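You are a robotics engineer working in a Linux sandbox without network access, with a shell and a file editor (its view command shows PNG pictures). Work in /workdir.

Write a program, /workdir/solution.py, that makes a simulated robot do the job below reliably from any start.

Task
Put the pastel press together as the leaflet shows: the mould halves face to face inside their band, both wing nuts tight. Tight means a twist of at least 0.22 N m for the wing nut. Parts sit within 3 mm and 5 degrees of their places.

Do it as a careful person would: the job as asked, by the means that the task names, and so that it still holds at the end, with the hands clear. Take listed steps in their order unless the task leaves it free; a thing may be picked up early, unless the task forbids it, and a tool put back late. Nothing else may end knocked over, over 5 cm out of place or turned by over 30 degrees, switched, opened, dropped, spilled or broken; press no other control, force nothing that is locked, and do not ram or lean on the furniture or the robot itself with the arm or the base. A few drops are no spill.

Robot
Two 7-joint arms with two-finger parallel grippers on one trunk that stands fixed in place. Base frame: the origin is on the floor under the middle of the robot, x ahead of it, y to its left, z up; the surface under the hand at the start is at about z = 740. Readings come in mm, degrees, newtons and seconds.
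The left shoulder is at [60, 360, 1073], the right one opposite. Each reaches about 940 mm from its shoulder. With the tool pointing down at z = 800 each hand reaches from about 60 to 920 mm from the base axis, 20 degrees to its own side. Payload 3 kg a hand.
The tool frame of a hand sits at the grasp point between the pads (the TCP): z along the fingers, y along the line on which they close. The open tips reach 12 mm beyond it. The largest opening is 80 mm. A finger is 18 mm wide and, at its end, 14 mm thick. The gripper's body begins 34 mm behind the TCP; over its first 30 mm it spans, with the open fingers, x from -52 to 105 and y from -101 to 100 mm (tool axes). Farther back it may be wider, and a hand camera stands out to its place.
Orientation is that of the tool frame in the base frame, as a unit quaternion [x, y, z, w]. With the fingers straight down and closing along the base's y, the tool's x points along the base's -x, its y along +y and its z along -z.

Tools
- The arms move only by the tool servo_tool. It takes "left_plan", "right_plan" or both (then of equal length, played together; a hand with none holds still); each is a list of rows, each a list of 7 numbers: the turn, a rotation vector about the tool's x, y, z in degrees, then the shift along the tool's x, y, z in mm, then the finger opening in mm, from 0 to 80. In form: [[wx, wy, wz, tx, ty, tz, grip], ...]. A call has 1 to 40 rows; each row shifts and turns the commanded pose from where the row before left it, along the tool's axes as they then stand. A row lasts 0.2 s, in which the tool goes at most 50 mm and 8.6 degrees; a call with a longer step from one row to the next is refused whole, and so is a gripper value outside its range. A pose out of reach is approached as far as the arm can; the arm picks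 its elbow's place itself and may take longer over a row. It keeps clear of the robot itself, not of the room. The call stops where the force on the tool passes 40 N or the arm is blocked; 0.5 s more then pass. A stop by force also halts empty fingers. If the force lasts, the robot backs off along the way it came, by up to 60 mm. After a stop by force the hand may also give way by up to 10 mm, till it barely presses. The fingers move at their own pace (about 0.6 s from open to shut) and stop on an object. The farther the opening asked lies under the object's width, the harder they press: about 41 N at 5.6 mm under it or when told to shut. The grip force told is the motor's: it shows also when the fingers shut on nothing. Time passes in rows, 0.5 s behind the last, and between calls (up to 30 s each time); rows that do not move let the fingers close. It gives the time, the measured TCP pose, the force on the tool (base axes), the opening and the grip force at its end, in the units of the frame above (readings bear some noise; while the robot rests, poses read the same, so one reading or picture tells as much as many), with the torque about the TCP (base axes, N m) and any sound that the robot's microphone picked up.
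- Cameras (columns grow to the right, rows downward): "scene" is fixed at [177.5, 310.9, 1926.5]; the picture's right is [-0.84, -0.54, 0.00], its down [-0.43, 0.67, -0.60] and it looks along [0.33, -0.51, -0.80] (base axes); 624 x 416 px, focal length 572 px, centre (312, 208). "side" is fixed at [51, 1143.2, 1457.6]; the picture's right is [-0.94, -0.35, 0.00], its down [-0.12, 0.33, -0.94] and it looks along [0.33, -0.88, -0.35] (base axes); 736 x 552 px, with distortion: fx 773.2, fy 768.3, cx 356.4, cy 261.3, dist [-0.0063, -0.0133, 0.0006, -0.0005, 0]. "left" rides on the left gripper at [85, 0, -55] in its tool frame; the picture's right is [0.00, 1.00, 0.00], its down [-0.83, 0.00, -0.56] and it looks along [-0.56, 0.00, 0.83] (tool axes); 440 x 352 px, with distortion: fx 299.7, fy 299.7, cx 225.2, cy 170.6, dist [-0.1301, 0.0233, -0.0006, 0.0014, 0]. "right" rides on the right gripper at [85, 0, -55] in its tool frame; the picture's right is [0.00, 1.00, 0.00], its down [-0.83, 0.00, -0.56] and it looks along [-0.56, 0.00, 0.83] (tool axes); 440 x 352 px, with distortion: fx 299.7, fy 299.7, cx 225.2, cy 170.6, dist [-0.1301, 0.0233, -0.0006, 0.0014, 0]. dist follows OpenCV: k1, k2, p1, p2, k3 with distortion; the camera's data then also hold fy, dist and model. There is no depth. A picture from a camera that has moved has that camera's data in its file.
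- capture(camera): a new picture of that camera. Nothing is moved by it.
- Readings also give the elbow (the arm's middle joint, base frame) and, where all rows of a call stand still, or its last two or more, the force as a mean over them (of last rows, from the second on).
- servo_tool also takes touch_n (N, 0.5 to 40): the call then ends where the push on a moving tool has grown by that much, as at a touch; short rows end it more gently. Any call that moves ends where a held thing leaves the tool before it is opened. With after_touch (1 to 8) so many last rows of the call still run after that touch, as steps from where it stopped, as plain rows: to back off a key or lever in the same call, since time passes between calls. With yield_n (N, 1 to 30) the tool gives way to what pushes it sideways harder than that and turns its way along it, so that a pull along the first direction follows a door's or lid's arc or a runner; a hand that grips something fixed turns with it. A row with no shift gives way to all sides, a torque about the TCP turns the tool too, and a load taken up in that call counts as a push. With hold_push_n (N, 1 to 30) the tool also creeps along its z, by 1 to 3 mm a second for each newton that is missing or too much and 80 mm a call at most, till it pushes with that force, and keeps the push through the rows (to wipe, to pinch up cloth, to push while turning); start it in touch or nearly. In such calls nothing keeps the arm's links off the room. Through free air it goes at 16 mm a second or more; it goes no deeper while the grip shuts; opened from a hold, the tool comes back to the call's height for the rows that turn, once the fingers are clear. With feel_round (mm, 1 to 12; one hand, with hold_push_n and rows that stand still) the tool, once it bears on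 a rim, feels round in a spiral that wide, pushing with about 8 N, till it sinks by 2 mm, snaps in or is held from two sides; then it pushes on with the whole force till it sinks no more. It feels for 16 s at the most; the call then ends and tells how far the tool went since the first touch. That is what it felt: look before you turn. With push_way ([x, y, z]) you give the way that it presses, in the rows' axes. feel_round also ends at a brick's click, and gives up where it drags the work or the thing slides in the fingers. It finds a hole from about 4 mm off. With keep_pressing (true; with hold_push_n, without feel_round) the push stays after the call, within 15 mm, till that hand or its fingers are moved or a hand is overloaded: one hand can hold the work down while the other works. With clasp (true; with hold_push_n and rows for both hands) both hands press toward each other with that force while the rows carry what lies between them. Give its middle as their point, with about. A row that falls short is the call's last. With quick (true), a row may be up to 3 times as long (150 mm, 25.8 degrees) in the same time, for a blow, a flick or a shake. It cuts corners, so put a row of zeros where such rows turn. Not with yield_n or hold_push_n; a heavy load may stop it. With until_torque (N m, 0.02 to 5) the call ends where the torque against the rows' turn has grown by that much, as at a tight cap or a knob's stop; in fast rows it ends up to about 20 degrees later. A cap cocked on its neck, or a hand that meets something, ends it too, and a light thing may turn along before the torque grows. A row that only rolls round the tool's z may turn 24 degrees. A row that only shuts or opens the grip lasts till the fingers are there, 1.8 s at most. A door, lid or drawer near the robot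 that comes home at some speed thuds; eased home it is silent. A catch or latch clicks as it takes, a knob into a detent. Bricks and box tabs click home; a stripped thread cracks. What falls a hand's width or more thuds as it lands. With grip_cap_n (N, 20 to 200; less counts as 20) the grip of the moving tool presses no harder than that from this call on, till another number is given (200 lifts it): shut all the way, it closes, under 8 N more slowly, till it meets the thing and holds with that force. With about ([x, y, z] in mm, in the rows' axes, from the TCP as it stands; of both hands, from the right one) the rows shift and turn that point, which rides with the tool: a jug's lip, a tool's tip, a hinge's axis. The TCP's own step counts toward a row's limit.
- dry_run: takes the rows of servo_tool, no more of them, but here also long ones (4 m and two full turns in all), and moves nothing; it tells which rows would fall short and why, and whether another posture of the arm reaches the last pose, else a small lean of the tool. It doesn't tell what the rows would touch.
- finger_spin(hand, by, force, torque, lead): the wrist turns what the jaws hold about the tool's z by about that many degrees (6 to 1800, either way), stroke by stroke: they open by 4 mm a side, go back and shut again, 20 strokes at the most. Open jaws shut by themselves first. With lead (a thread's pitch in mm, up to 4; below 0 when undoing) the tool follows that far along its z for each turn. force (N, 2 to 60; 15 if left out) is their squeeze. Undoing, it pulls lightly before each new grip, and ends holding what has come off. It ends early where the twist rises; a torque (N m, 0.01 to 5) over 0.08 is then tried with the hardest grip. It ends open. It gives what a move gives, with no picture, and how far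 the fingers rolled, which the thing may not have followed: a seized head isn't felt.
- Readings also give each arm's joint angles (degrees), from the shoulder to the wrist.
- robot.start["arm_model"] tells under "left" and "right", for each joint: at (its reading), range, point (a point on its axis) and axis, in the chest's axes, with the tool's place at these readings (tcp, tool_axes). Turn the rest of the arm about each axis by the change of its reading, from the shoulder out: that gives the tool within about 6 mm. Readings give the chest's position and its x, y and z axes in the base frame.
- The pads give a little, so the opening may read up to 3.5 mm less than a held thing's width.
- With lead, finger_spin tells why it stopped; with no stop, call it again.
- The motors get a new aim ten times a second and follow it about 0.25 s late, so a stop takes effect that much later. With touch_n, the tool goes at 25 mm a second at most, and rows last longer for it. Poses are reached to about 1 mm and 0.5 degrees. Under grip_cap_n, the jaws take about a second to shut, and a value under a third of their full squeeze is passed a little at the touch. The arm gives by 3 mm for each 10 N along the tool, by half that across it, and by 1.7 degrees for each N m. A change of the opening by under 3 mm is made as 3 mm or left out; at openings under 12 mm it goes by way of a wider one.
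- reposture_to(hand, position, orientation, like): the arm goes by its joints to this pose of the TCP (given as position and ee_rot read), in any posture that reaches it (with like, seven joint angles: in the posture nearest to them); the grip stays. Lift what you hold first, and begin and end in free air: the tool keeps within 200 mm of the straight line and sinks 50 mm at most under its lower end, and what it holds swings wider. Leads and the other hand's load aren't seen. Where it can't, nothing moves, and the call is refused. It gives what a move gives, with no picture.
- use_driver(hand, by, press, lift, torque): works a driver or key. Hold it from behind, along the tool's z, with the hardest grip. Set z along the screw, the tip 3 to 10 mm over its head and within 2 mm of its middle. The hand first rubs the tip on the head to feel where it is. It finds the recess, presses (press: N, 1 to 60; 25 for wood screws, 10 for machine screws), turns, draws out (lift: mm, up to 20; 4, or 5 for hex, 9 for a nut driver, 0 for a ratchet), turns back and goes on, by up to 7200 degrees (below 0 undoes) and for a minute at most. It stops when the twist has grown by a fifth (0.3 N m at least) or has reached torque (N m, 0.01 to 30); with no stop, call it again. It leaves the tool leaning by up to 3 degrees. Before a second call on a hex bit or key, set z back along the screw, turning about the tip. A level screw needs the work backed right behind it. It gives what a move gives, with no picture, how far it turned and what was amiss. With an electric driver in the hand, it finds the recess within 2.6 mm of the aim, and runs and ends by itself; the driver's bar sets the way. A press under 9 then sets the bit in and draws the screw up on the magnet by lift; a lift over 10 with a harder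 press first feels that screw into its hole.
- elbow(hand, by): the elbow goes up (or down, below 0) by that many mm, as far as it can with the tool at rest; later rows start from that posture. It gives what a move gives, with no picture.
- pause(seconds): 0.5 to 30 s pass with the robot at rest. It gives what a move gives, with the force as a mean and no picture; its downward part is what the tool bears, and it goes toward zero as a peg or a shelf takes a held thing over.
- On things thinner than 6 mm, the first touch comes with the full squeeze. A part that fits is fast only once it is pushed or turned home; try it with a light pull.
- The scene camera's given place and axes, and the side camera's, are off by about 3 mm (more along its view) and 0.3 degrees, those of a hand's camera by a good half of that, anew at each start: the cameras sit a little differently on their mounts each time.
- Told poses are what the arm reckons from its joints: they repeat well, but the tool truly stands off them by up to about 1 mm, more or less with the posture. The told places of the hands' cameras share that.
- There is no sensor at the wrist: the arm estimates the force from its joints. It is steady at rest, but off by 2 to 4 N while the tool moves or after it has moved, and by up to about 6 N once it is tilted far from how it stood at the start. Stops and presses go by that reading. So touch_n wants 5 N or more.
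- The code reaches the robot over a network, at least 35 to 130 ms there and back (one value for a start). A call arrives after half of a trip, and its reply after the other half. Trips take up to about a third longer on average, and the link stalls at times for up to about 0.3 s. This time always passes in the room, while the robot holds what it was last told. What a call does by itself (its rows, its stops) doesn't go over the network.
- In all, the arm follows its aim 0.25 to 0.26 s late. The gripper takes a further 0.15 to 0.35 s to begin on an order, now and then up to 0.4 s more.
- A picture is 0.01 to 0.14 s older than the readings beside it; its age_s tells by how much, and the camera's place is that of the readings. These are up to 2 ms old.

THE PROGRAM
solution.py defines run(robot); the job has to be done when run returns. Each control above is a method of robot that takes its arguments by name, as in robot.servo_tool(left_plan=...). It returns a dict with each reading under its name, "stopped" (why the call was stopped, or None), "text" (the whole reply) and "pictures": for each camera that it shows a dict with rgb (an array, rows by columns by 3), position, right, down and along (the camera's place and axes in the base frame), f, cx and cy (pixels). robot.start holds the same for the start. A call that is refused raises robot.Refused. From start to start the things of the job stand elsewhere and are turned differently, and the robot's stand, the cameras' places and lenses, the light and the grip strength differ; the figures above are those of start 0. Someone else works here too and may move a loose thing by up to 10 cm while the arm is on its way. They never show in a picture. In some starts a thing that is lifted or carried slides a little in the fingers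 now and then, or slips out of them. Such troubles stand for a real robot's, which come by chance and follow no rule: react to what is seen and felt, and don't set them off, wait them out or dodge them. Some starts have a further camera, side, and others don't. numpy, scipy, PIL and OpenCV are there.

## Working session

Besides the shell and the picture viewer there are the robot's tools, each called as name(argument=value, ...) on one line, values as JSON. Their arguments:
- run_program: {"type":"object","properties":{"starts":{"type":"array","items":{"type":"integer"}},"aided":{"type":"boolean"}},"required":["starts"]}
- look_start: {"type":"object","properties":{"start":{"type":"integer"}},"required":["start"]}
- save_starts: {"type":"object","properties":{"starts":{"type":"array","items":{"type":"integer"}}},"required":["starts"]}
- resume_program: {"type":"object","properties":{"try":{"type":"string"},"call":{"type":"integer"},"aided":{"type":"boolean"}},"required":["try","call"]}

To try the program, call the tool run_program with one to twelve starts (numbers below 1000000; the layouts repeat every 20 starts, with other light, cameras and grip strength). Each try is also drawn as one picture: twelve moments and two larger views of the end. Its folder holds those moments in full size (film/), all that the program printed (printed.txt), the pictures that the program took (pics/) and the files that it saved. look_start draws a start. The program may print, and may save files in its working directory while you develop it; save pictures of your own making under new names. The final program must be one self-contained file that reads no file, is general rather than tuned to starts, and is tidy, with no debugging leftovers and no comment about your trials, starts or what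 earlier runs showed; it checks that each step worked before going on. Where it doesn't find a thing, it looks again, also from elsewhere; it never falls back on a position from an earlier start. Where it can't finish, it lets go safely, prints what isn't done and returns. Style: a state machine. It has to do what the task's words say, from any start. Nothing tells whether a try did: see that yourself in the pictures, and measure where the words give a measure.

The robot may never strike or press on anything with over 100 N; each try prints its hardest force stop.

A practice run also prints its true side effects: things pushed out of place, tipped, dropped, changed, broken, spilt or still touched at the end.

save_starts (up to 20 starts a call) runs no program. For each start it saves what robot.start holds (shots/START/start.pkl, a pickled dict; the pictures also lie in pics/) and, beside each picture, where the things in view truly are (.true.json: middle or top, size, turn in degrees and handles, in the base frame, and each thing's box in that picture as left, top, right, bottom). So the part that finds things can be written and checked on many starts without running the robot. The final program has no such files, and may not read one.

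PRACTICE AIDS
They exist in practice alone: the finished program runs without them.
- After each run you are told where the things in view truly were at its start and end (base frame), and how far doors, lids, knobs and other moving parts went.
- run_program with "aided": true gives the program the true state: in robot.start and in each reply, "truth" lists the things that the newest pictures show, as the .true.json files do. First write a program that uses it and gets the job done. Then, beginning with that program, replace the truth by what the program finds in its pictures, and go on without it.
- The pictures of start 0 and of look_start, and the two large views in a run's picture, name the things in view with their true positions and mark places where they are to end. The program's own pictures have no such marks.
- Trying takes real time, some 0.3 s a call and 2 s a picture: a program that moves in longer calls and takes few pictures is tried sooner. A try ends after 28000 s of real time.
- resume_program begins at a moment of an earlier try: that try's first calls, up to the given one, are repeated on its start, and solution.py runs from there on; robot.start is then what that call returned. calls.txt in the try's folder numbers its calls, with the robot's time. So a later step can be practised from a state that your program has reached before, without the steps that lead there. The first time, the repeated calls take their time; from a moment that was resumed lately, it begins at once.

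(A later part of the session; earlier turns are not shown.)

```bash
cd /workdir && cat src/a_head.py src/b_geom.py src/c_parts.py
```

```text
"""Assemble the pastel press: mould halves, band, guide, three plungers, bar and two wing nuts.

Parts are found by fitting their edge models to the hand cameras' pictures. Grips and paths are
checked against arm reach and against everything known on the bench. A state machine takes the
leaflet's steps in order, and looks at the result of each before it goes on.
Lengths are in mm, angles in degrees, forces in newtons.
"""
import copy
import itertools
from functools import cache, cached_property
from operator import itemgetter
from typing import NamedTuple

import cv2
import numpy as np
from scipy.spatial.transform import Rotation

first = itemgetter(0)

# ---------------------------------------------------------------------------------- poses

X, Y, Z = np.eye(3)
DOWN = np.diag([-1.0, 1.0, -1.0])


def turn(axis, degrees):
    return Rotation.from_rotvec(np.radians(degrees) * np.asarray(axis, float)).as_matrix()


def pose(p=(0, 0, 0), R=np.eye(3)):
    T = np.eye(4)
    T[:3, :3], T[:3, 3] = R, p
    return T


def inv(T):
    return pose(-T[:3, :3].T @ T[:3, 3], T[:3, :3].T)


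def apply(T, points):
    return np.asarray(points, float) @ T[:3, :3].T + T[:3, 3]


def shifted(T, by):
    return pose(T[:3, 3] + by, T[:3, :3])


def unit(v):
    return v / np.maximum(np.linalg.norm(v, axis=-1, keepdims=True), 1e-9)


def rotvec(R):
    return Rotation.from_matrix(R).as_rotvec(degrees=True)


def angle(a, b):
    return np.degrees(np.arccos(np.clip(unit(a) @ unit(b), -1, 1)))


def heading(v):
    return np.degrees(np.arctan2(v[1], v[0]))


def wrap(degrees, period=360):
    return (degrees + period / 2) % period - period / 2


def swing(a, b):
    """The least rotation that takes direction a to direction b."""
    return turn(unit(np.cross(a, b)), angle(a, b))


def downward(yaw, lean=(0, 0, 0)):
    """Tool axes: fingers down, turned about the vertical, then leaned by a rotation vector."""
    return turn(lean, 1) @ turn(Z, yaw) @ DOWN


def apart(A, B):
    """Distance and angle between two poses."""
    return np.linalg.norm(A[:3, 3] - B[:3, 3]), np.linalg.norm(rotvec(A[:3, :3].T @ B[:3, :3]))


# ---------------------------------------------------------------------------------- shapes

def prism(outline, lo, hi, axis=2):
    """Planes (normal, offset) of a convex outline drawn out along an axis."""
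    across = [k for k in range(3) if k != axis]
    outline = np.array(outline, float)
    side = unit(np.roll(outline, -1, 0) - outline)[:, ::-1] * [1, -1]
    side *= np.sign(np.sum(side * (outline - outline.mean(0)), 1))[:, None]
    planes = np.zeros((len(outline) + 2, 4))
    planes[:-2, across], planes[:-2, 3] = side, np.sum(side * outline, 1)
    planes[-2:, axis], planes[-2:, 3] = (-1, 1), (-lo, hi)
    return planes


def oblong(x0, x1, y0, y1):
    return [(x0, y0), (x1, y0), (x1, y1), (x0, y1)]


def arc(x, y, r, start=0, end=360, pieces=24):
    a = np.radians(np.linspace(start, end, pieces + 1))
    return np.stack([x + r * np.cos(a), y + r * np.sin(a)], 1)


def box(x0, x1, y0, y1, z0, z1):
    return prism(oblong(x0, x1, y0, y1), z0, z1)


def rod(x, y, r, z0, z1):
    return prism(arc(x, y, r, pieces=16)[:-1], z0, z1)


def at(outline, level, axis=2, closed=True):
    """A flat outline as a line in space."""
    line = np.insert(np.array(outline, float), axis, level, axis=1)
    return np.vstack([line, line[:1]]) if closed else line


def cage(outline, lo, hi, axis=2):
    """All edges of a prism."""
    a, b = at(outline, lo, axis), at(outline, hi, axis)
    return [a, b] + [np.array(pair) for pair in zip(a[:-1], b[:-1])]


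def rims(x, y, r, *levels):
    return [at(arc(x, y, r), z, closed=False) for z in levels]


def sample(lines, pitch):
    """Evenly spread points on the lines, and the lines' directions there."""
    points, tangents = [np.zeros((0, 3))], [np.zeros((0, 3))]
    for line in lines:
        line = np.array(line, float)
        step = np.diff(line, axis=0)
        ends = np.concatenate([[0], np.cumsum(np.linalg.norm(step, axis=1))])
        n = max(1, round(ends[-1] / pitch))
        s = (np.arange(n) + 0.5) * ends[-1] / n
        k = np.searchsorted(ends, s) - 1
        points.append(line[k] + unit(step[k]) * (s - ends[k])[:, None])
        tangents.append(unit(step[k]))
    return np.vstack(points), np.vstack(tangents)


def stacked(blocks):
    most = max(len(b) for b in blocks)
    return np.array([np.resize(b, (most, 4)) for b in blocks])


class Shape:
    """Convex solids less convex cuts, with the edges and round sides that a picture shows."""

    def __init__(self, solids, cuts=(), lines=(), rounds=(), pitch=3.0):
        self.solids = stacked(solids)
        self.cuts = stacked(cuts) if len(cuts) else None
        self.points, self.tangents = sample(lines, pitch)
        rings = [(x, y, z, r) for x, y, r, z0, z1 in rounds
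                 for z in np.arange(z0 + pitch / 2, z1, pitch)]
        self.rings = np.array(rings, float).reshape(-1, 4)
        walls = [self.rings[:, :3] + self.rings[:, 3:] * v for v in (X, Y, -X, -Y)]
        self.cloud = np.vstack([self.points] + walls)
        self.middle = (self.cloud.min(0) + self.cloud.max(0)) / 2 if len(self.cloud) else np.zeros(3)
        self.radius = np.linalg.norm(self.cloud - self.middle, axis=1).max(initial=0)

    def distance(self, points):
        """A lower bound of the points' distance from the shape, below zero inside it."""
        def nearest(blocks):
            return (np.tensordot(points, blocks[..., :3], (1, 2)) - blocks[..., 3]).max(2).min(1)
        d = nearest(self.solids)
        return d if self.cuts is None else np.maximum(d, -nearest(self.cuts))

    def encloses(self, points):
        """The share of the points that lie in the shape's bounding box."""
        return np.all((points > self.cloud.min(0) * [1, 1, 0] - 2) & (points < self.cloud.max(0) + 2), 1).mean()

    def hides(self, points, eye):
        """Which of the points the shape hides from the eye."""
        way = eye - points
        length = np.linalg.norm(way, axis=1)
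        way = way / length[:, None]

        def span(blocks, grow):
            room = blocks[..., 3] + grow - np.tensordot(points, blocks[..., :3], (1, 2))
            rate = np.tensordot(way, blocks[..., :3], (1, 2))
            t = room / np.where(np.abs(rate) < 1e-9, 1e-9, rate)
            return (np.where(rate <= -1e-9, t, 0).max(2).clip(0),
                    np.where(rate > -1e-9, t, length[:, None, None]).min(2))
        enter, leave = span(self.solids, -0.15)
        hit = leave > enter
        if self.cuts is not None:
            a, b = span(self.cuts, 0.25)
            hit &= ~((a[:, None] <= enter[..., None]) & (b[:, None] >= leave[..., None])).any(2)
        return hit.any(1)

    def outline(self, eye):
        """The edge points that an eye sees, and the edges' directions, in the shape's own axes."""
        centre, r = self.rings[:, :3], self.rings[:, 3:]
        toward = (eye - centre) * [1, 1, 0]
        cos = r / np.maximum(np.linalg.norm(toward, axis=1, keepdims=True), 1e-6)
        outside = cos[:, 0] < 0.7
        toward, sin = unit(toward), np.sqrt(1 - np.minimum(cos, 1) ** 2)
        sides = [(centre + r * (cos * toward + s * sin * np.cross(Z, toward)))[outside] for s in (1, -1)]
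        points = np.vstack([self.points] + sides)
        tangents = np.vstack([self.tangents, np.tile(Z, (2 * outside.sum(), 1))])
        seen = ~self.hides(points, eye)
        return points[seen], tangents[seen]



# ---------------------------------------------------------------------------------- the kit

# Each part is drawn upright, on its own origin; the bed's x runs through its studs.
STUDS, BORES = (-70, 70), (-31, 0, 31)
STUD_TOP, BED_TOP, POCKET_FLOOR, BOARD_THICKNESS = 122, 14, 8, 11


def half_shape():
    profile = [(0, 0), (22, 0), (22, 26), (18, 26), (18, 57.3), (16.2, 60), (0, 60)]
    face = np.vstack([[(-49, 0)], *(arc(x, 0, 8.5, 180, 0, 12) for x in BORES), [(49, 0)]])
    lines = [at(profile, x, 0, False) for x in (-49, 49)] + [at(face, z, closed=False) for z in (0, 60)]
    lines += [[(-49, y, z), (49, y, z)] for y, z in profile[1:-1]]
    lines += [[(x, 0, 0), (x, 0, 60)] for x in [-49, 49] + [b + r for b in BORES for r in (-8.5, 8.5)]]
    solids = [box(-49, 49, 0, 22, 0, 26), prism([(0, 0), (18, 0), *profile[4:]], -49, 49, 0)]
    return Shape(solids, [rod(x, 0, 8.5, -1, 61) for x in BORES], lines)


def band_shape():
    lines = cage(oblong(-54.5, 54.5, -23.5, 23.5), 0, 18) + cage(oblong(-50.3, 50.3, -19.5, 19.5), 0, 18)
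    return Shape([box(-54.5, 54.5, -23.5, 23.5, 0, 18)], [box(-50.3, 50.3, -19.5, 19.5, -1, 19)], lines)


def plate_shape(width, height, holes):
    outline = oblong(-84, 84, -width / 2, width / 2)
    lines = cage(outline, 0, height) + [rim for x, r in holes for rim in rims(x, 0, r, 0, height)]
    return Shape([prism(outline, 0, height)], [rod(x, 0, r, -1, height + 1) for x, r in holes], lines)


def plunger_shape():
    rounds = [(0, 0, 8.25, 0, 34), (0, 0, 12.25, 34, 49.2)]
    lines = rims(0, 0, 8.25, 0) + rims(0, 0, 12.25, 34) + rims(0, 0, 11.2, 50.2)
    return Shape([rod(*r) for r in rounds] + [rod(0, 0, 11.2, 30, 50.2), rod(0, 0, 8.25, 0, 40)], [], lines, rounds, 2.0)


def nut_shape():
    wing = np.array([(8.7, 2.3), (13, 3), (21, 11.1), (22, 19), (18, 23.3), (11.9, 21.2), (7.3, 11.3)])
    wings = [wing, wing * [-1, 1]]
    lines = rims(0, 0, 8.8, 0, 11.3) + rims(0, 0, 4.2, 0, 11.3)
    lines += [at(w, y, 1, False) for w in wings for y in (-2, 2)]
    solids = [rod(0, 0, 8.8, 0, 11.3)] + [prism(w, -2, 2, 1) for w in wings]
    return Shape(solids, [rod(0, 0, 4.2, -1, 12)], lines, [(0, 0, 8.8, 0, 11.3)], 1.5)


def bed_shape():
    studs = [(x, 0, 3.9, BED_TOP, STUD_TOP) for x in STUDS]
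    lines = [at(oblong(-90, 90, -45, 45), BED_TOP), at(oblong(-50, 50, -23, 23), BED_TOP)]
    lines += [rim for x in STUDS for rim in rims(x, 0, 3.9, STUD_TOP)]
    lines += [at(np.array([(90, 22), (90, 45), (44, 45)]) * corner, 0, closed=False)
              for corner in itertools.product((1, -1), repeat=2)]
    solids = [box(-90, 90, -45, 45, 0, BED_TOP)] + [rod(*stud) for stud in studs]
    return Shape(solids, [box(-50, 50, -23, 23, POCKET_FLOOR, BED_TOP + 1)], lines, studs)


def leaflet_shape():
    return Shape([prism([(0, 0), (134, 265), (193, 0)], -210, 210, 0)], [],
                 [[(-210, 134, 265), (-210, 0, 0), (210, 0, 0), (210, 134, 265)]], pitch=5.0)


def blocks(*prisms, pitch=6.0):
    """A shape that only has to be kept clear of, from the arguments of its prisms."""
    return Shape([prism(*p) for p in prisms], [], [line for p in prisms for line in cage(*p)], pitch=pitch)


# The board carries the bed's cleats, two rests for the guide and three sockets. In the bed's axes:
BOARD = oblong(-380, 380, -220, 100)
GROUND = Shape([prism(BOARD, -BOARD_THICKNESS, 0), box(-1500, 1500, -1000, 1000, -60, -BOARD_THICKNESS)])
FITTINGS = [blocks((oblong(-100, 100, -22, 22), 0, 7), (oblong(-44, 44, -56, 56), 0, 7)),
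            blocks(*((oblong(x - 6, x + 6, -160, -130), 0, 7.5) for x in (-52, 52))),
            blocks(*((arc(x, 45, 14, pieces=8)[:-1], 0, 14) for x in (190, 255, 320)))]
CLOTH = blocks(([(110, -11), (118, 55), (175, 125), (300, 125), (300, -11)], -230, -110, 0),
               ([(125, -11), (175, 65), (300, 65), (300, -11)], -300, -80, 0), pitch=12.0)

# The edges of an open finger as the hand's own camera sees them, in the tool's axes.
FINGER_EDGES = np.array([
    [(9.13, 49.30, 7.00), (9.23, 49.30, -5.00)], [(7.44, 47.02, 10.43), (7.28, 41.04, 10.44)],
    [(8.00, 47.93, -6.35), (-6.00, 47.94, -6.32)], [(-8.18, 45.92, -6.01), (-9.25, 41.17, -5.32)],
    [(8.89, 54.33, 7.00), (8.89, 54.44, -4.70)], [(9.10, 55.87, -6.61), (9.80, 61.25, -15.78)],
    [(-8.89, 48.52, -7.07), (-9.37, 52.33, -13.80)], [(9.21, 48.24, -6.87), (10.15, 54.97, -18.51)]])
FINGERS = Shape([box(-20, 20, -100, 100, -200, -100)], [], [*FINGER_EDGES, *FINGER_EDGES * [1, -1, 1]], pitch=1.5)
HOUSING = blocks(([(-22, -33), (22, -33), (33, -110), (-33, -110)], -103, 103, 1),
                 (oblong(-54, -20, -83, -43), -18, 18, 1),
                 ([(97, -47), (72, -62), (91, -85), (114, -69)], -18, 18, 1),
                 ([(28, -99), (31, -88), (85, -67), (88, -78)], -6, 6, 1),
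                 (arc(0, 0, 50, pieces=8)[:-1], -160, -108),
                 (arc(0, 0, 70, pieces=8)[:-1], -270, -160), pitch=9.0)


@cache
def jaws(opening):
    profiles = [np.array([(0, 12), (14.4, 12), (14.4, -7), (0, -7)]),
                np.array([(7, -7), (16, -7), (27, -22), (27, -34), (7, -34)])]
    return blocks(*(((p + [opening / 2, 0]) * [side, 1], -half, half, 0)
                    for p, half in zip(profiles, (9, 10.5)) for side in (1, -1)), pitch=4.0)


class Grip(NamedTuple):
    """The tool's pose in a part's axes, the part's width between the pads, and how second-rate it is."""
    tool: np.ndarray
    width: float
    cost: float


def grips(points, width, yaw=0, tilts=(0,), leans=(0,), depths=(3,), cost=0.0):
    """Grips on points of a part. The tool tilts about the line on which it closes and leans across
    it; depth is how far the point lies beyond the TCP. Earlier points and depths are preferred."""
    found = []
    for (i, point), (k, depth), tilt, lean, flip in itertools.product(
            enumerate(points), enumerate(depths), tilts, leans, (0, 180)):
        R = downward(yaw) @ turn(Y, tilt) @ turn(X, lean) @ turn(Z, flip)
        found.append(Grip(pose(point - depth * R[:, 2], R), width, cost + 2 * i + 3 * k + 2 * abs(lean)))
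    return found


def both_ways(*values):
    return sorted({*values, *(-v for v in values)}, key=abs)


def laid(stance, found):
    """Grips that were given in level axes, for a part that lies in a stance."""
    return [g._replace(tool=pose(R=stance.T) @ g.tool) for g in found]


UPRIGHT, ON_SIDE, ON_BACK, ON_STEM = np.eye(3), turn(X, 90), turn(X, -97), turn(X, 83)


def half_grips():
    """Grips across a half that stands upright or on end, and from top to bottom of one that lies flat."""
    across = grips([(x, 9, 51) for x in both_ways(15.5, 42)], 18, 0, both_ways(0, 12, 25, 36, 45), both_ways(0, 8, 15))
    flat = [g for stance, y, z in ((ON_SIDE, -30, 15), (turn(X, -90), 30, 2)) for tilt in (45, 39, 20, 0)
            for g in laid(stance, grips([(x, y, z) for x in both_ways(22, 36)], 60, 0, both_ways(tilt),
                                        depths=(0, 2, 4), cost=(45 - tilt) / 2))]
    return across + flat


def plunger_grips():
    """Grips across the head at all tilts and, for a plunger that lies cramped with its y up, end to
    end and across the stem. Those in which the camera sees it only end on come last."""
    head = [g for tilt in range(0, 121, 8)
            for g in grips([(0, 0, 42)], 24, 90, both_ways(tilt), depths=(6,), cost=abs(tilt - 44) / 5)]
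    ends = grips([(0, -25, 4)], 51, 0, both_ways(0, 12, 24, 36), depths=(4,), cost=20)
    stem = grips([(0, 0, 19), (0, 0, 11)], 16.5, 90, both_ways(72, 84, 96, 108), both_ways(0, 11), (8,), 30)
    return ([g._replace(cost=g.cost + 20 * (angle(g.tool[:3, :3] @ [85, 0, -60], Z) < 25)) for g in head]
            + laid(ON_STEM, ends)
            + [g._replace(tool=g.tool @ pose(R=turn(Z, a)), cost=g.cost + abs(a)) for g in stem for a in both_ways(0, 10)])


def nut_grips():
    """Grips across the wing tips of a lying nut."""
    return [g for tilt in (65, 60, 70, 80, 90, 100, 110, 120)
            for g in grips([(0, 0, 15.7)], 43, 90, both_ways(tilt), depths=(0,), cost=abs(tilt - 65) / 2)]


def flipped(height):
    """The poses in which a plate or frame is the same as before."""
    return [pose([0, 0, height * (R[2, 2] < 0)], R) for R in (np.eye(3), turn(Z, 180), turn(X, 180), turn(Y, 180))]


class Kind(NamedTuple):
    """A sort of part. Twins are the turns that leave it alike and stances the ways in which it may lie
    about. Seats are its poses in the press, which it first meets entry mm higher up. It is built in
    with one of its grips; spare grips only serve to move it or stand it up, with up to slack degrees
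    left for it to rock upright by itself."""
    name: str
    shape: Shape
    twins: list
    stances: list
    seats: list = ()
    entry: float = 0
    grips: list = ()
    spare_grips: list = ()
    slack: float = 0


ALL_ROUND = [pose(R=turn(Z, a)) for a in range(0, 360, 15)]

BED = Kind("bed", bed_shape(), ALL_ROUND[::12], [UPRIGHT])
LEAFLET = Kind("leaflet", leaflet_shape(), [pose()], [UPRIGHT])
HALF = Kind("mould half", half_shape(), [pose()], [UPRIGHT, ON_SIDE, ON_BACK, turn(Y, 90), turn(Y, -90)],
            [pose([0, 0, POCKET_FLOOR], turn(Z, a)) for a in (180, 0)], 6,
            grips([(x, 9, 51) for x in both_ways(15.5)], 18, 0, both_ways(0, 10)),
            half_grips())
BAND = Kind("band", band_shape(), flipped(18), [UPRIGHT], [pose([0, 0, 34])], 34,
            grips([(x, 0, 11) for x in both_ways(0, 15, 25)], 47, 0, both_ways(0, 10), depths=(4, 7)),
            grips([(x, 0, 11) for x in both_ways(0, 20, 40)], 47, 0, both_ways(0, 15, 30), depths=(7, 10)))
GUIDE = Kind("guide", plate_shape(36, 10, [(x, 4.6) for x in STUDS] + [(x, 8.6) for x in BORES]),
             flipped(10), [UPRIGHT], [pose([0, 0, 68])], 54,
             grips([(x, 0, 5) for x in both_ways(0, 12, 24)], 36, 0, both_ways(0, 10), depths=(8, 9)),
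             grips([(x, 0, 5) for x in both_ways(0, 20, 40)], 36, 0, both_ways(0, 15), depths=(9, 10)))
PLUNGER = Kind("plunger", plunger_shape(), ALL_ROUND[:12], [UPRIGHT, ON_STEM],
               [pose([x, 0, 44], turn(Z, 90)) for x in BORES], 34,
               grips([(0, 0, 42)], 24, 90, depths=(4, 7)),
               plunger_grips(), 4)
BAR = Kind("bar", plate_shape(26, 14, [(x, 4.6) for x in STUDS]), flipped(14), [UPRIGHT], [pose([0, 0, 94])], 28,
           grips([(x, 0, 8) for x in both_ways(0, 12, 24)], 26, 0, both_ways(0, 10), depths=(6, 8)),
           grips([(x, 0, 8) for x in both_ways(0, 20, 40)], 26, 0, both_ways(0, 15), depths=(8, 10)))
NUT = Kind("wing nut", nut_shape(), ALL_ROUND[::12],
           [UPRIGHT, ON_SIDE @ turn(Z, 17), ON_SIDE @ turn(Z, -17), turn(X, 120)],
           [pose([x, 0, 108], turn(Z, 110)) for x in STUDS], 14,
           grips([(0, 0, 16)], 43, 90, depths=(0, 4, 8))[::2],
           nut_grips(), 22)
KIT = [HALF, BAND, GUIDE, PLUNGER, BAR, NUT]
```

```bash
cd /workdir && cat src/d_view.py src/e_bench.py
```

```text
# ---------------------------------------------------------------------------------- seeing

MOUNT = pose([85, 0, -55], turn(Y, -34.24) @ turn(Z, 90))
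FAINT_EDGE = 0.018
TWELVE = arc(0, 0, 1, 0, 165, 11)


def told_frame(picture):
    axes = np.array([picture[k] for k in ("right", "down", "along")], float).T
    return pose(picture["position"], Rotation.from_matrix(axes).as_matrix())


class View:
    """A hand camera's picture; frame is the camera's pose (right, down, along)."""

    def __init__(self, picture, tool, mount, fingers):
        self.tool, self.frame, self.blockers = tool, tool @ mount, [(fingers, tool)]
        self.focal = np.array([picture["f"], picture.get("fy", picture["f"])])
        self.centre = np.array([picture["cx"], picture["cy"]])
        self.dist = np.array(picture.get("dist", np.zeros(5)), float)
        self.rgb = cv2.GaussianBlur(picture["rgb"].astype(np.float32), (0, 0), 0.6)
        self.size = np.array(self.rgb.shape[1::-1])
        grey = self.rgb.mean(2)
        smooth = cv2.GaussianBlur(self.rgb, (0, 0), 0.8)
        mixed = np.dstack([grey, 1.6 * (smooth[..., 0] - smooth[..., 2]),
                           1.6 * (smooth[..., 0] - smooth[..., 1])])
        level = cv2.GaussianBlur(grey, (0, 0), 6)[..., None] + 25
        self.gx, self.gy = (cv2.Scharr(mixed, -1, *d) / (32 * level) for d in ((1, 0), (0, 1)))

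    @property
    def eye(self):
        return self.frame[:3, 3]

    def project(self, points):
        c = (points - self.eye) @ self.frame[:3, :3]
        depth = np.maximum(c[..., 2], 1.0)
        x, y = (c[..., 0] / depth).clip(-1.6, 1.6), (c[..., 1] / depth).clip(-1.6, 1.6)
        k1, k2, p1, p2 = self.dist[:4]
        r2 = x * x + y * y
        k = 1 + r2 * (k1 + k2 * r2)
        return np.stack([x * k + 2 * p1 * x * y + p2 * (r2 + 2 * x * x),
                         y * k + 2 * p2 * x * y + p1 * (r2 + 2 * y * y)], -1) * self.focal + self.centre

    def inside(self, pixels, border=3):
        return ((pixels >= border) & (pixels < self.size - 1 - border)).all(-1)

    def read(self, image, pixels):
        """The image's values at pixels given as rows x columns x 2."""
        return cv2.remap(image, pixels.astype(np.float32), None, cv2.INTER_LINEAR,
                         borderMode=cv2.BORDER_REPLICATE)

    def edges(self, shape, T, others=()):
        """The shape's edge points that should show in this picture, and their directions."""
        points, tangents = shape.outline(apply(inv(T), self.eye))
        world = apply(T, points)
        seen = self.inside(self.project(world))
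        for other, place in [*others, *self.blockers]:
            if seen.any():
                back = inv(place)
                seen[seen] = ~other.hides(apply(back, world[seen]), apply(back, self.eye))
        return points[seen], tangents[seen]

    def normals(self, world, tangents):
        """Where edge points fall in the picture, and the directions across their edges."""
        pixels = self.project(world)
        along = unit(self.project(world + 0.3 * tangents) - pixels)
        return pixels, along[..., ::-1] * [1, -1]

    def strength(self, pixels, normal, offsets):
        """How sharp an edge runs the expected way, at offsets across each expected edge."""
        spots = pixels[:, None] + offsets[None, :, None] * normal[:, None]
        nx, ny = normal[:, 0, None, None], normal[:, 1, None, None]
        side = normal[:, None, ::-1] * [1, -1]
        gx, gy = (sum(self.read(g, spots + s * side) for s in (-1, 0, 1)) / 3 for g in (self.gx, self.gy))
        across = np.sum((gx * nx + gy * ny) ** 2, 2)
        return np.sqrt(across) * (across / (np.sum(gx * gx + gy * gy, 2) + 1e-9)) ** 2

    @cached_property
    def tensor(self):
        return [cv2.GaussianBlur(np.sum(a * b, 2), (0, 0), 1.0)
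                for a, b in ((self.gx, self.gx), (self.gx, self.gy), (self.gy, self.gy))]

    def edge_map(self, c, s):
        """How surely an edge runs near each pixel, across the direction (c, s)."""
        xx, xy, yy = self.tensor
        across = (c * c * xx + 2 * c * s * xy + s * s * yy).astype(np.float32)
        sharp = across * (across / (xx + yy + 1e-9)) ** 6
        return cv2.GaussianBlur(sharp / (sharp + FAINT_EDGE ** 2), (0, 0), 0.8)

    @cached_property
    def evidence(self):
        """Edge maps for twelve directions in the picture."""
        return np.array([self.edge_map(c, s) for c, s in TWELVE])

    @cached_property
    def level_evidence(self):
        """Edge maps for level edges of twelve headings, and a last map that is 0 on the fingers."""
        x, y = np.meshgrid(*((np.arange(n) - c) / f for n, c, f in zip(self.size, self.centre, self.focal)))
        free = np.ones(x.shape, np.float32)
        for shape, T in self.blockers:
            for side in (1, -1):
                finger = apply(T, shape.cloud[shape.cloud[:, 1] * side > 0])
                cv2.fillConvexPoly(free, cv2.convexHull(self.project(finger).astype(np.int32)), 0)
        free = cv2.erode(free, np.ones((7, 7)))
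        maps = []
        for dx, dy, dz in TWELVE @ self.frame[:2, :3]:
            normal = unit(np.dstack([dy - y * dz, x * dz - dx]))
            maps.append(cv2.dilate(self.edge_map(normal[..., 0], normal[..., 1]), np.ones((3, 3))) * free)
        return maps + [free]

    def score(self, pixels, normal):
        """The mean evidence for sets of edge points (sets x points x 2) with common directions."""
        way = np.rint(np.arctan2(normal[:, 1], normal[:, 0]) * 12 / np.pi).astype(int) % 12
        u, v = np.moveaxis(np.rint(pixels).astype(int).clip(0, self.size - 1), -1, 0)
        return self.evidence[way, v, u].mean(-1)


def match_edges(view, pixels, normal, reach):
    """For each expected edge point: the offset in pixels to the edge seen, and its weight."""
    offsets = np.arange(-np.ceil(2 * reach + 1), np.ceil(2 * reach + 1) + 0.1, 0.5)
    s = view.strength(pixels, normal, offsets)
    left, mid, right = s[:, :-2], s[:, 1:-1], s[:, 2:]
    peak = (mid > left) & (mid >= right)
    where = offsets[1:-1] + 0.25 * (right - left) / np.maximum(2 * mid - left - right, 1e-9) * peak
    sure = mid ** 2 / (mid ** 2 + FAINT_EDGE ** 2)
    merit = peak * sure * mid ** 0.3 * np.exp(-0.5 * (where / reach) ** 2)
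    rows, best = np.arange(len(s)), merit.argmax(1)
    offset = where[rows, best]
    return offset, (peak * sure)[rows, best] / (1 + (offset / reach) ** 2) ** 2


def fit(shape, T, views, others=(), stiff=(0,) * 6, axes=np.eye(3), reaches=(4, 3, 2, 1.5, 1, 1)):
    """Move a pose till the shape's edges lie on those in the pictures.

    stiff holds it to where it began: weights for shifts along and turns about the given axes.
    """
    start, both = T, np.kron(np.eye(2), axes)
    spring = both @ np.diag(stiff) @ both.T
    for k, reach in enumerate(reaches):
        if k % 2 == 0:
            seen = [view.edges(shape, T, others) for view in views]
        pivot = apply(T, shape.middle)
        H = np.diag([0.05] * 3 + [0.05 * (shape.radius / 57) ** 2] * 3)
        g = np.zeros(6)
        for view, (points, tangents) in zip(views, seen):
            if len(points) < 6:
                continue
            world = apply(T, points)
            pixels, normal = view.normals(world, tangents @ T[:3, :3].T)
            offset, weight = match_edges(view, pixels, normal, reach)
            slide = np.stack([np.sum((view.project(world + 0.1 * a) - pixels) * normal, 1) * 10
                              for a in (X, Y, Z)], 1)
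            J = np.hstack([slide, np.radians(np.cross(world - pivot, slide))])
            H += J.T @ (J * weight[:, None])
            g += J.T @ (weight * offset)
        miss = np.concatenate([apply(start, shape.middle) - pivot, rotvec(start[:3, :3] @ T[:3, :3].T)])
        step = np.linalg.solve(H + spring, g + spring @ miss)
        T = pose(pivot + step[:3], turn(step[3:], 1)) @ pose(-pivot) @ T
    return T


def likeness(shape, T, views, others=()):
    """The share of a shape's visible edges that the views bear out. It can't much exceed the share
    of the edges across its length, so that a few long straight lines don't pass for a part."""
    borne, count = np.zeros(2), np.full(2, 8.0)
    for view in views:
        points, tangents = view.edges(shape, T, others)
        if len(points) >= 6:
            pixels, normal = view.normals(apply(T, points), tangents @ T[:3, :3].T)
            lengthwise = (np.abs(tangents[:, 0]) > 0.9).astype(int)
            borne += np.bincount(lengthwise, match_edges(view, pixels, normal, 1.5)[1], 2)
            count += np.bincount(lengthwise, minlength=2)
    return min(borne.sum() / count.sum(), 1.15 * borne[0] / count[0])


def lattice(reaches, step, axes=np.eye(3)):
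    """Shifts on a grid that reaches so far along each of the axes."""
    lines = [step * np.arange(-round(r / step), round(r / step) + 1) for r in reaches]
    return np.array(list(itertools.product(*lines))) @ axes.T


def seek(shape, T, views, others, shifts, turns, **hold):
    """Try a pose with all shifts and turns, and fit the likeliest. Gives the likeness and the pose."""
    pivot, tried = apply(T, shape.middle), []
    for R in turns:
        guess, total = pose(pivot, R) @ pose(-pivot) @ T, np.zeros(len(shifts))
        for view in views:
            points, tangents = view.edges(shape, guess, others)
            if len(points) >= 6:
                few = slice(None, None, len(points) // 100 + 1)
                world = apply(guess, points[few])
                normal = view.normals(world, tangents[few] @ guess[:3, :3].T)[1]
                total += view.score(view.project(world + shifts[:, None]), normal)
        tried.append((total.max(), shifted(guess, shifts[total.argmax()])))
    starts = [T] + [guess for _, guess in sorted(tried, key=first, reverse=True)[:3]]
    fits = [fit(shape, start, views, others, **hold) for start in starts]
    return max(((likeness(shape, F, views, others) + 0.03 * (F is fits[0]), F) for F in fits), key=first)


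def true_mount(view):
    """A hand camera's pose on its tool, from where it sees its own open fingers; or None."""
    view = copy.copy(view)
    view.frame, view.blockers = MOUNT, []
    shifts = lattice((3.75, 3.75, 7.5), 0.75, MOUNT[:3, :3])
    normal = view.normals(FINGERS.points, FINGERS.tangents)[1]
    best = shifts[view.score(view.project(FINGERS.points + shifts[:, None]), normal).argmax()]
    T = fit(FINGERS, pose(best), [view], stiff=[0, 0, 0, 100, 100, 100], reaches=(2, 1.5, 1, 1, 1, 1))
    return inv(T) @ MOUNT if likeness(FINGERS, T, [view]) > 0.45 else None


# ---------------------------------------------------------------------------------- the bench

class Part:
    """A thing on the bench; seat is its pose on the bed once it has been built in."""

    def __init__(self, kind, T):
        self.kind, self.pose, self.seat = kind, T, None

    @property
    def middle(self):
        return apply(self.pose, self.kind.shape.middle)

    @property
    def tilt(self):
        return min(angle((self.pose @ twin)[:3, 2], Z) for twin in self.kind.twins)

    @property
    def body(self):
        return self.kind.shape, self.pose


def clearance(bodies, obstacles):
    """The least distance between posed shapes of one list and those of another, up to 20 mm."""
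    least = 20.0
    for body, T in bodies:
        middle, back = apply(T, body.middle), inv(T)
        for shape, place in obstacles:
            there = back @ place
            if shape.distance(apply(inv(place), middle)[None])[0] > body.radius + least and shape.cuts is None:
                continue
            if len(shape.cloud):
                if np.linalg.norm(apply(place, shape.middle) - middle) > body.radius + shape.radius + least:
                    continue
                least = min(least, body.distance(apply(there, shape.cloud)).min())
            least = min(least, shape.distance(apply(inv(there), body.cloud)).min())
    return least


class Bench:
    """What is known of the things on the table."""

    def __init__(self):
        self.bed, self.parts, self.blocked = None, [], []

    def loose(self, *kinds):
        """The parts of these kinds, or of any, that are not built in yet."""
        return [part for part in self.parts if part.seat is None and part.kind in (kinds or KIT)]

    def built(self, *kinds):
        return [part for part in self.parts if part.seat is not None and part.kind in kinds]

    def sights(self, *skip):
        return [part.body for part in self.parts if part not in skip]

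    def obstacles(self, *skip):
        fixed = [] if self.bed is None else [(s, self.bed.pose) for s in (GROUND, CLOTH, *FITTINGS)]
        return fixed + self.sights(*skip)

    def over_bed(self, point):
        x, y, _ = apply(inv(self.bed.pose), point)
        return abs(x) < 90 and abs(y) < 45

    def level(self, point):
        """The height of what is under a point: the bed, the board or the table."""
        on_board = GROUND.distance(apply(inv(self.bed.pose), [point]) * [1, 1, 0] - Z)[0] < 0
        return self.bed.pose[2, 3] + BED_TOP * self.over_bed(point) - BOARD_THICKNESS * (not on_board)

    def flat(self, points):
        """Whether the points are all over the board, or all beside it."""
        beside = GROUND.distance(apply(inv(self.bed.pose), points) * [1, 1, 0] - Z) > 0
        return beside.all() or not beside.any()

    def place_bed(self, T):
        for part in self.parts:
            if part.seat is not None:
                part.pose = T @ inv(self.bed.pose) @ part.pose
        self.bed.pose = T

    def resting(self, shape, R, point):
        """The pose of a shape that lies turned by R with its middle over a point."""
        place = np.asarray(point) - R @ shape.middle
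        place[2] = self.level(point) - (shape.cloud @ R[2]).min()
        return pose(place, R)

    def fallen(self, part):
        """The pose at which a part first meets something if it falls straight down."""
        T = part.pose
        while (room := clearance([(part.kind.shape, T)], self.obstacles(part))) > 0.5:
            T = shifted(T, -room * Z)
        return T
```

```bash
cd /workdir && cat src/f_arm.py src/g_find.py
```

```text
# ---------------------------------------------------------------------------------- arms

def yaw_and_lean(R):
    leaned = swing(-Z, R[:, 2])
    return heading((leaned.T @ R @ DOWN)[:, 0]), rotvec(leaned)


def between(A, B, winding=0, step=35.0, turn_step=7.5):
    """Tool poses on the straight way from A to B; winding adds whole turns of yaw."""
    (yaw0, lean0), (yaw1, lean1) = yaw_and_lean(A[:3, :3]), yaw_and_lean(B[:3, :3])
    spin, way = wrap(yaw1 - yaw0) + 360 * winding, B[:3, 3] - A[:3, 3]
    swept = abs(spin) + np.linalg.norm(lean1 - lean0)
    n = int(max(1, np.ceil(np.linalg.norm(way) / step), np.ceil(swept / turn_step)))
    return [pose(A[:3, 3] + s * way, downward(yaw0 + s * spin, lean0 + s * (lean1 - lean0)))
            for s in np.arange(1, n + 1) / n]


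class Kinematics:
    """One arm's joints, to tell beforehand which poses and paths it can follow."""

    def __init__(self, start, side):
        model = start["arm_model"][side]
        chest = pose(start["chest position"], np.array(start["chest axes"]).T)
        self.zero, self.limits = np.array(model["at"]), np.array(model["range"])
        self.points = apply(chest, model["point"])
        self.axes = unit(np.array(model["axis"]) @ chest[:3, :3].T)
        axes = Rotation.from_matrix(np.array(model["tool_axes"]).T).as_matrix()
        self.tool = chest @ pose(model["tcp"], axes)
        self.shoulder = self.points[0]

    def forward(self, q):
        """The tool's pose, its Jacobian and the joints' places."""
        turns = Rotation.from_rotvec(self.axes * np.radians(q - self.zero)[:, None]).as_matrix()
        R, p, axes, points = np.eye(3), np.zeros(3), [], []
        for axis, point, Q in zip(self.axes, self.points, turns):
            axes.append(R @ axis)
            points.append(R @ point + p)
            R, p = R @ Q, p + R @ (point - Q @ point)
        T, axes, points = pose(p, R) @ self.tool, np.array(axes), np.array(points)
        return T, np.hstack([np.radians(np.cross(axes, T[:3, 3] - points)), 5 * axes]).T, points

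    def wrist(self, T):
        """Where the wrist is for a tool pose, from the shoulder."""
        return T[:3, 3] - 207 * T[:3, 2] - self.shoulder

    def posture(self, T):
        """The elbow-up joint angles for a pose; None if it is out of easy reach."""
        if np.linalg.norm(self.wrist(T)) > 805 or T[1, 3] * np.sign(self.shoulder[1]) < -280:
            return None
        q = np.array([heading(self.wrist(T)) * np.sign(self.axes[0, 2]), 25, 0, 100, 0, 55, 0.0])
        now, J, _ = self.forward(q)
        q[6] = (yaw_and_lean(T[:3, :3])[0] - yaw_and_lean(now[:3, :3])[0]) * np.sign(J[5, 6])
        for _ in range(16):
            now, J, points = self.forward(q)
            miss = np.concatenate([T[:3, 3] - now[:3, 3], 5 * rotvec(T[:3, :3] @ now[:3, :3].T)])
            if np.linalg.norm(miss) < 1:
                middle = self.limits[6].mean()
                q[6] = middle + wrap(q[6] - middle)
                free = np.all((q > self.limits[:, 0] + 8) & (q < self.limits[:, 1] - 8))
                bent = np.linalg.norm(points[4] - self.shoulder) < 712 and q[3] > 30
                return q if free and bent and q[5] > -12 and abs(q[4]) < 110 and abs(q[2]) < 70 else None
            step = J.T @ np.linalg.solve(J @ J.T + 0.02 * np.eye(6), miss)
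            q = q + step * min(1, 25 / np.abs(step).max())
        return None

    def raised(self, T, height):
        """A pose lifted to at least a height, and drawn in as far as the arm's reach asks."""
        rise = max(0, height - T[2, 3])
        reach = max(780, np.linalg.norm(self.wrist(T)) - rise / 5)
        x, y, z = self.wrist(T) + rise * Z
        shrink = min(0, np.sqrt((reach ** 2 - z * z) / (x * x + y * y)) - 1)
        return shifted(T, [shrink * x, shrink * y, rise])

    def winding(self, A, q, B):
        """The whole turns of yaw to add on the way from A, in posture q, to B, for the wrist's range."""
        spin = wrap(yaw_and_lean(B[:3, :3])[0] - yaw_and_lean(A[:3, :3])[0])
        swept = wrap(heading(self.wrist(B)) - heading(self.wrist(A)))
        end = self.posture(B)
        last = self.limits[6].mean() if end is None else end[6] + end[4] * np.cos(np.radians(end[5]))
        roll = last - q[6] - q[4] * np.cos(np.radians(q[5]))
        return round((roll * np.sign(self.forward(q)[1][5, 6]) + swept - spin) / 360)


PARKED = {"left": (420, 300, 1030), "right": (420, -620, 1030)}
HEADROOM = Shape([box(-1500, 1500, -1000, 1000, -60, 54)])
APPROACH = 45


class Setback(Exception):
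    """A step didn't go as it should."""


def backed(T, by):
    return T @ pose([0, 0, -by])


def hand(T, opening):
    return [(HOUSING, T), (jaws(round(opening)), T)]


class Arm:
    """One arm with its camera. aim is the pose last commanded and tool the pose measured;
    held lists the parts in the fingers, each with its pose in the tool's axes."""

    def __init__(self, robot, side, bench):
        self.robot, self.side, self.bench = robot, side, bench
        self.kin = Kinematics(robot.start, side)
        self.held, self.opening = {}, 80.0
        self.read(robot.start)
        self.aim = self.tool
        self.mount, self.parked = MOUNT, pose(PARKED[side], DOWN)
        self.offset = (self.tool - told_frame(robot.start["pictures"][side]) @ inv(MOUNT))[:3, 3]

    def read(self, reply):
        def value(name):
            return np.array(reply[f"{self.side}_{name}"], float)
        self.place(pose(value("position"), Rotation.from_quat(value("ee_rot")).as_matrix()))
        self.force, self.torque = value("ft_force"), value("ft_torque")
        self.gap, self.joints = float(value("finger_gap")), value("joint angles")
        self.stopped = reply.get("stopped")

    def place(self, tool):
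        self.tool = tool
        for part, T in self.held.items():
            part.pose = tool @ T

    def servo(self, path, **options):
        """Follow the poses; False if the move was stopped."""
        for k in range(0, len(path), 40):
            rows = []
            for T in path[k:k + 40]:
                step, self.aim = inv(self.aim) @ T, T
                rows.append([*map(float, rotvec(step[:3, :3])), *map(float, step[:3, 3]), float(self.opening)])
            self.read(self.robot.servo_tool(**{self.side + "_plan": rows}, **options))
            if self.stopped:
                break
        if self.stopped or max(apart(self.aim, self.tool)) > 4:
            self.aim = self.tool
            return False
        return True

    def move(self, T, step=15.0):
        """Go straight to a pose, reckoned from where the tool really is."""
        self.aim = self.tool
        self.servo(between(self.aim, T, step=step) + [T])

    def feel(self, way, distance, force=7, step=2.0):
        """Go along a direction till something holds the tool up twice running. Gives the way left."""
        end = self.tool[:3, 3] @ way + distance
        for _ in range(5):
            before = self.tool[:3, 3] @ way
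            goal = shifted(self.aim, (end - before) * way)
            if self.servo(between(self.aim, goal, step=step), touch_n=force):
                break
            if not before + 1.5 < self.tool[:3, 3] @ way < end - 1:
                break
        return end - self.tool[:3, 3] @ way

    def slide_in(self, level):
        """Lower the tool to a level; where the held part catches, feel round for its hole."""
        for tries_left in (2, 1, 0):
            if self.feel(-Z, self.tool[2, 3] - level + 2) < 4:
                return True
            caught = self.tool[2, 3]
            if tries_left:
                self.servo([self.aim] * 2, hold_push_n=10, feel_round=3, push_way=[*map(float, -self.aim[2, :3])])
                self.aim = self.tool
            if self.tool[2, 3] > caught - 1.5:
                break
        return False

    def set_opening(self, opening):
        self.opening = opening
        self.servo([self.aim])

    def back_off(self, distance=APPROACH):
        self.move(backed(self.aim, distance), 10)

    def bodies(self, T):
        opening = self.gap if self.held else max(self.gap, self.opening)
        return hand(T, opening) + [(part.kind.shape, T @ H) for part, H in self.held.items()]

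    def route(self, goal):
        """The lowest clear way to a pose: up, across and down. None if there is none."""
        obstacles = self.bench.obstacles(*self.held)
        far = self.bench.bed is not None and np.linalg.norm((goal - self.tool)[:2, 3]) > 60
        headroom = [(HEADROOM, self.bench.bed.pose)] if far else []

        def clear(path, room, extra=()):
            return all(clearance(self.bodies(T), [*extra, *obstacles]) > room for T in path)
        low, high = sorted((self.aim[2, 3], goal[2, 3]))
        winding = self.kin.winding(self.aim, self.joints, goal)
        for height in [low, *np.arange(high, max(high, 1080) + 25, 25)]:
            a, b = self.kin.raised(self.aim, height), self.kin.raised(goal, height)
            up, down = between(self.aim, a, step=15), between(b, goal, step=15)
            across = between(a, b, winding, step=25)
            if clear(across, 9, headroom) and clear(up[1:] + down, 1):
                return up + [a] + across + [b] + down + [goal]
        return None

    def travel(self, goal):
        """Go to a pose by a clear way, if need be by way of the arm's parking place."""
        self.aim = pose(self.tool[:3, 3], self.aim[:3, :3])
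        path = self.route(goal)
        if path is None and goal is not self.parked:
            self.travel(self.parked)
            path = self.route(goal)
        if path is None:
            raise Setback("there is no clear way")
        if not self.servo(path):
            raise Setback(f"the {self.side} arm didn't get there: {self.stopped or 'out of reach'}")

    def look(self):
        picture = self.robot.capture(camera=self.side)["pictures"][self.side]
        self.place(shifted(told_frame(picture) @ inv(MOUNT), self.offset))
        return View(picture, self.tool, self.mount, jaws(round(self.gap)))

    def can_go(self, T):
        return self.kin.posture(T) is not None and self.route(T) is not None

    def look_from(self, T):
        self.travel(T)
        return self.look()

    def calibrate(self, views):
        """Learn how the camera sits on the hand from views with open fingers, and correct them."""
        mounts = [mount for mount in map(true_mount, views) if mount is not None]
        if mounts:
            turns = [rotvec(mount[:3, :3] @ MOUNT[:3, :3].T) for mount in mounts]
            self.mount = pose(np.median(mounts, 0)[:3, 3], turn(np.median(turns, 0), 1) @ MOUNT[:3, :3])
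        for view in views:
            view.frame = view.tool @ self.mount

    def aimed_at(self, point, distance, yaw, slant):
        """The tool pose whose camera looks at a point, slanted from the vertical toward its yaw."""
        way = turn(Z, yaw) @ turn(Y, -slant) @ -Z
        R = downward(yaw, turn(Z, yaw) @ Y * (28 - slant))
        return pose(point - distance * way - R @ self.mount[:3, 3], R)


# ---------------------------------------------------------------------------------- finding

TABLE, SEEN = 740, 0.46
STAYS_LEVEL, RESTS = (0, 0, 0, 3000, 3000, 0), (0, 0, 50, 3000, 3000, 0)


class Overhead:
    """What several views show of level edges, gathered on a stack of planes above a level patch."""
    CELL, RISE, PLANES, RIM = 3.0, 5.5, 16, 34

    def __init__(self, views, lo, hi, floor=TABLE):
        self.corner = np.array([*lo, floor], float)
        self.count = np.ceil((np.asarray(hi) - lo) / self.CELL).astype(int)
        cells = np.moveaxis(np.mgrid[:self.count[0] + 2 * self.RIM, :self.count[1] + 2 * self.RIM, :1], 0, -1)
        grid = (cells[:, :, 0] - [self.RIM, self.RIM, 0]) * self.CELL + self.corner
        self.maps = np.zeros((self.PLANES, 13, *grid.shape[:2]), np.float32)
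        for view, k in itertools.product(views, range(self.PLANES)):
            pixels = view.project(grid + k * self.RISE * Z).astype(np.float32)
            for total, image in zip(self.maps[k], view.level_evidence):
                total += cv2.remap(image, pixels, None, cv2.INTER_LINEAR)
        self.maps = self.maps[:, :12] / (self.maps[:, 12:] + 0.3)
        self.maps -= 0.8 * self.maps.mean(1, keepdims=True)

    def scores(self, points, tangents):
        """The mean evidence for a set of edge points, standing on each cell of the four lowest planes."""
        cells = np.rint(points / [self.CELL, self.CELL, self.RISE]).astype(int) + [self.RIM, self.RIM, 0]
        ways = np.rint(np.arctan2(tangents[:, 1], tangents[:, 0]) * 12 / np.pi).astype(int) % 12
        total = np.zeros((4, *self.count), np.float32)
        for (i, j, k), way in zip(cells, ways):
            total += self.maps[k:k + 4, way, i:i + self.count[0], j:j + self.count[1]]
        return total / len(cells)

    def candidates(self, kind, stance, most):
        """The likeliest poses of a part in one stance, each with its score."""
        shape = kind.shape
        rest = pose(-stance @ shape.middle * [1, 1, 0] - Z * (shape.cloud @ stance[2]).min(), stance)
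        points, tangents = shape.outline(apply(inv(rest), 350 * Z))
        points, tangents = apply(rest, points), tangents @ stance.T
        usable = np.flatnonzero((np.abs(tangents[:, 2]) < 0.5) & (points[:, 2] < (self.PLANES - 4) * self.RISE))
        if len(usable) < 20:
            return []
        usable = usable[np.linspace(0, len(usable) - 1, 48).astype(int)]
        lengthwise = np.abs(tangents[usable] @ stance[:, 0]) > 0.9
        groups = [usable[lengthwise], usable[~lengthwise]] if shape.radius > 45 else [usable]
        spins = [heading(T[:, 0]) % 360 for T in kind.twins[1:] if T[2, 2] > 0 and stance is UPRIGHT]
        best, yaws = np.zeros((2, 4, *self.count), np.float32)
        for yaw in np.arange(0, min(spins, default=360), min(15, 260 / shape.radius)):
            R = turn(Z, yaw)
            score = np.prod([self.scores(points[g] @ R.T, tangents[g] @ R.T).clip(0) for g in groups], 0)
            yaws[score > best] = yaw
            best = np.maximum(best, score)
        top, found = best.max(0), []
        for _ in range(most):
            i, j = np.unravel_index(top.argmax(), top.shape)
            k = best[:, i, j].argmax()
            place = self.corner + [i * self.CELL, j * self.CELL, k * self.RISE]
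            found.append((top[i, j], pose(place, turn(Z, yaws[k, i, j])) @ rest))
            cv2.circle(top, (int(j), int(i)), 5, 0, -1)
        return found


def best_views(shape, T, views, others, most=4):
    """The views that show most of a shape, and from nearest."""
    middle = apply(T, shape.middle)
    near = [v for v in views if v.inside(v.project(middle), -40)]
    worth = [len(v.edges(shape, T, others)[0]) / np.linalg.norm(v.eye - middle) for v in near]
    return [near[k] for k in np.argsort(worth)[::-1][:most] if worth[k] > 0.3 * max(worth)]


def wobbles(kind, T):
    """The turns by which a part that leans on something may differ from a guess."""
    if kind is NUT:
        side = unit(np.cross(Z, T[:3, 2])) if T[2, 2] < 0.9 else T[:3, 0]
        return [turn(side, a) @ turn(T[:3, 2], b) for a in both_ways(0, 15, 30, 45) for b in both_ways(0, 17, 34)]
    return [turn(T[:3, 0], a) @ turn(T[:3, 1], b) for a in both_ways(0, 9, 18) for b in both_ways(0, 4, 8, 12)]


def squared(kind, T):
    """The pose put into the nearest of the kind's stances, about its middle."""
    ups = [(stance @ twin[:3, :3])[2] for stance in kind.stances for twin in kind.twins]
    if kind is PLUNGER:
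        across = unit(T[2, :3] * [1, 1, 0])
        ups = [up[2] * Z + np.hypot(*up[:2]) * across for up in ups]
    up = max(ups, key=lambda up: up @ T[2, :3])
    pivot = apply(T, kind.shape.middle)
    return pose(pivot, swing(T[:3, :3] @ up, Z)) @ pose(-pivot) @ T


def confirmed(kind, guess, views, others):
    """The fitted pose near a guess, with its likeness. It is askew only where that clearly fits better."""
    views = best_views(kind.shape, guess, views, others)

    def square_fit(T):
        T = fit(kind.shape, squared(kind, T), views, others, STAYS_LEVEL)
        return likeness(kind.shape, T, views, others), T
    square = best = square_fit(guess)
    if apart(guess, squared(kind, guess))[1] > 3:
        T = fit(kind.shape, guess, views, others)
        best = max(square, (likeness(kind.shape, T, views, others), T), key=first)
    if best[0] < 0.25 or square[0] > 0.72:
        return square
    like, T = seek(kind.shape, best[1], views, others, lattice((3, 3, 4.5), 1.5), wobbles(kind, best[1]))
    square = max(square, square_fit(T), key=first)
    return (like, T) if like > square[0] + 0.1 else square


def find_bed(overhead, views):
    """The bed, with its y pointing away from the robot."""
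    guesses = overhead.candidates(BED, UPRIGHT, 4)
    like, T = max((confirmed(BED, guess, views, ()) for _, guess in guesses), key=first)
    if like < SEEN:
        return None
    T = pose(T[:3, 3], turn(Z, wrap(heading(T[:3, 0]) + 90, 180) - 90))
    return Part(BED, fit(BED.shape, T, best_views(BED.shape, T, views, ()), stiff=STAYS_LEVEL))


def find_leaflet(bench, views):
    """The leaflet, which stands behind the board."""
    guess = bench.bed.pose @ pose([180, 116, -BOARD_THICKNESS])
    shifts = lattice((90, 14, 0), 2, guess[:3, :3])
    turns = [turn(Z, a) for a in both_ways(0, 1, 2, 3)]
    return Part(LEAFLET, seek(LEAFLET.shape, guess, views, bench.sights(), shifts, turns, stiff=RESTS)[1])


def vacant(bench, kind, T, *skip):
    """Whether a part could rest at a pose without being in something else."""
    cloud = apply(T, kind.shape.cloud)
    sunk = bench.over_bed(cloud.mean(0)) and cloud[:, 2].min() < bench.level(cloud.mean(0)) - 4
    shared = any(part.kind.shape.encloses(apply(inv(part.pose), cloud + lift * Z)) > 0.3
                 for part in bench.loose() + bench.built(*KIT) if part not in skip for lift in (0, 12))
    return not sunk and not shared and -7 < clearance([(kind.shape, T)], bench.obstacles(*skip)) < 6


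def sightings(bench, overhead, views, kind, tries, *skip):
    """Poses at which the views may show a part of a kind, each with its likeness; the best first."""
    guesses = sorted((c for stance in kind.stances for c in overhead.candidates(kind, stance, 4 * tries)), key=first)
    tried = itertools.islice((T for _, T in reversed(guesses) if vacant(bench, kind, T, *skip)), tries)
    found = [confirmed(kind, T, views, bench.sights(*skip)) for T in tried]
    return sorted((s for s in found if vacant(bench, kind, s[1], *skip)), key=first, reverse=True)


def press_tops(bench, views, point, reach):
    """Overheads of the flat tops of the press, on which a part may have fallen, if it is near a point."""
    corners = bench.bed.middle[:2] + [[-50, -95], [50, 95]]
    if np.any(np.abs(point[:2] - point[:2].clip(*corners)) > reach):
        return []
    tops = [apply(part.pose, part.kind.shape.cloud)[:, 2].max() for part in bench.built(HALF, GUIDE, BAR)[-1:]]
    return [Overhead(views, *corners, top - Overhead.RISE) for top in [bench.level(bench.bed.middle), *tops]]


def recognise(bench, part, views, reach):
    """Where the views show a part, at or within reach of its last pose, and its likeness there."""
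    found = [confirmed(part.kind, part.pose, views, bench.sights(part))]
    overhead = Overhead(views, part.middle[:2] - reach, part.middle[:2] + reach)
    found += [(like - 0.04, T) for like, T in sightings(bench, overhead, views, part.kind, 3, part)]
    if max(found, key=first)[0] < SEEN + 0.1:
        for overhead in press_tops(bench, views, part.middle, reach):
            found += [(like - 0.08, T) for like, T in sightings(bench, overhead, views, part.kind, 3, part)]
    return max(found, key=first)
```

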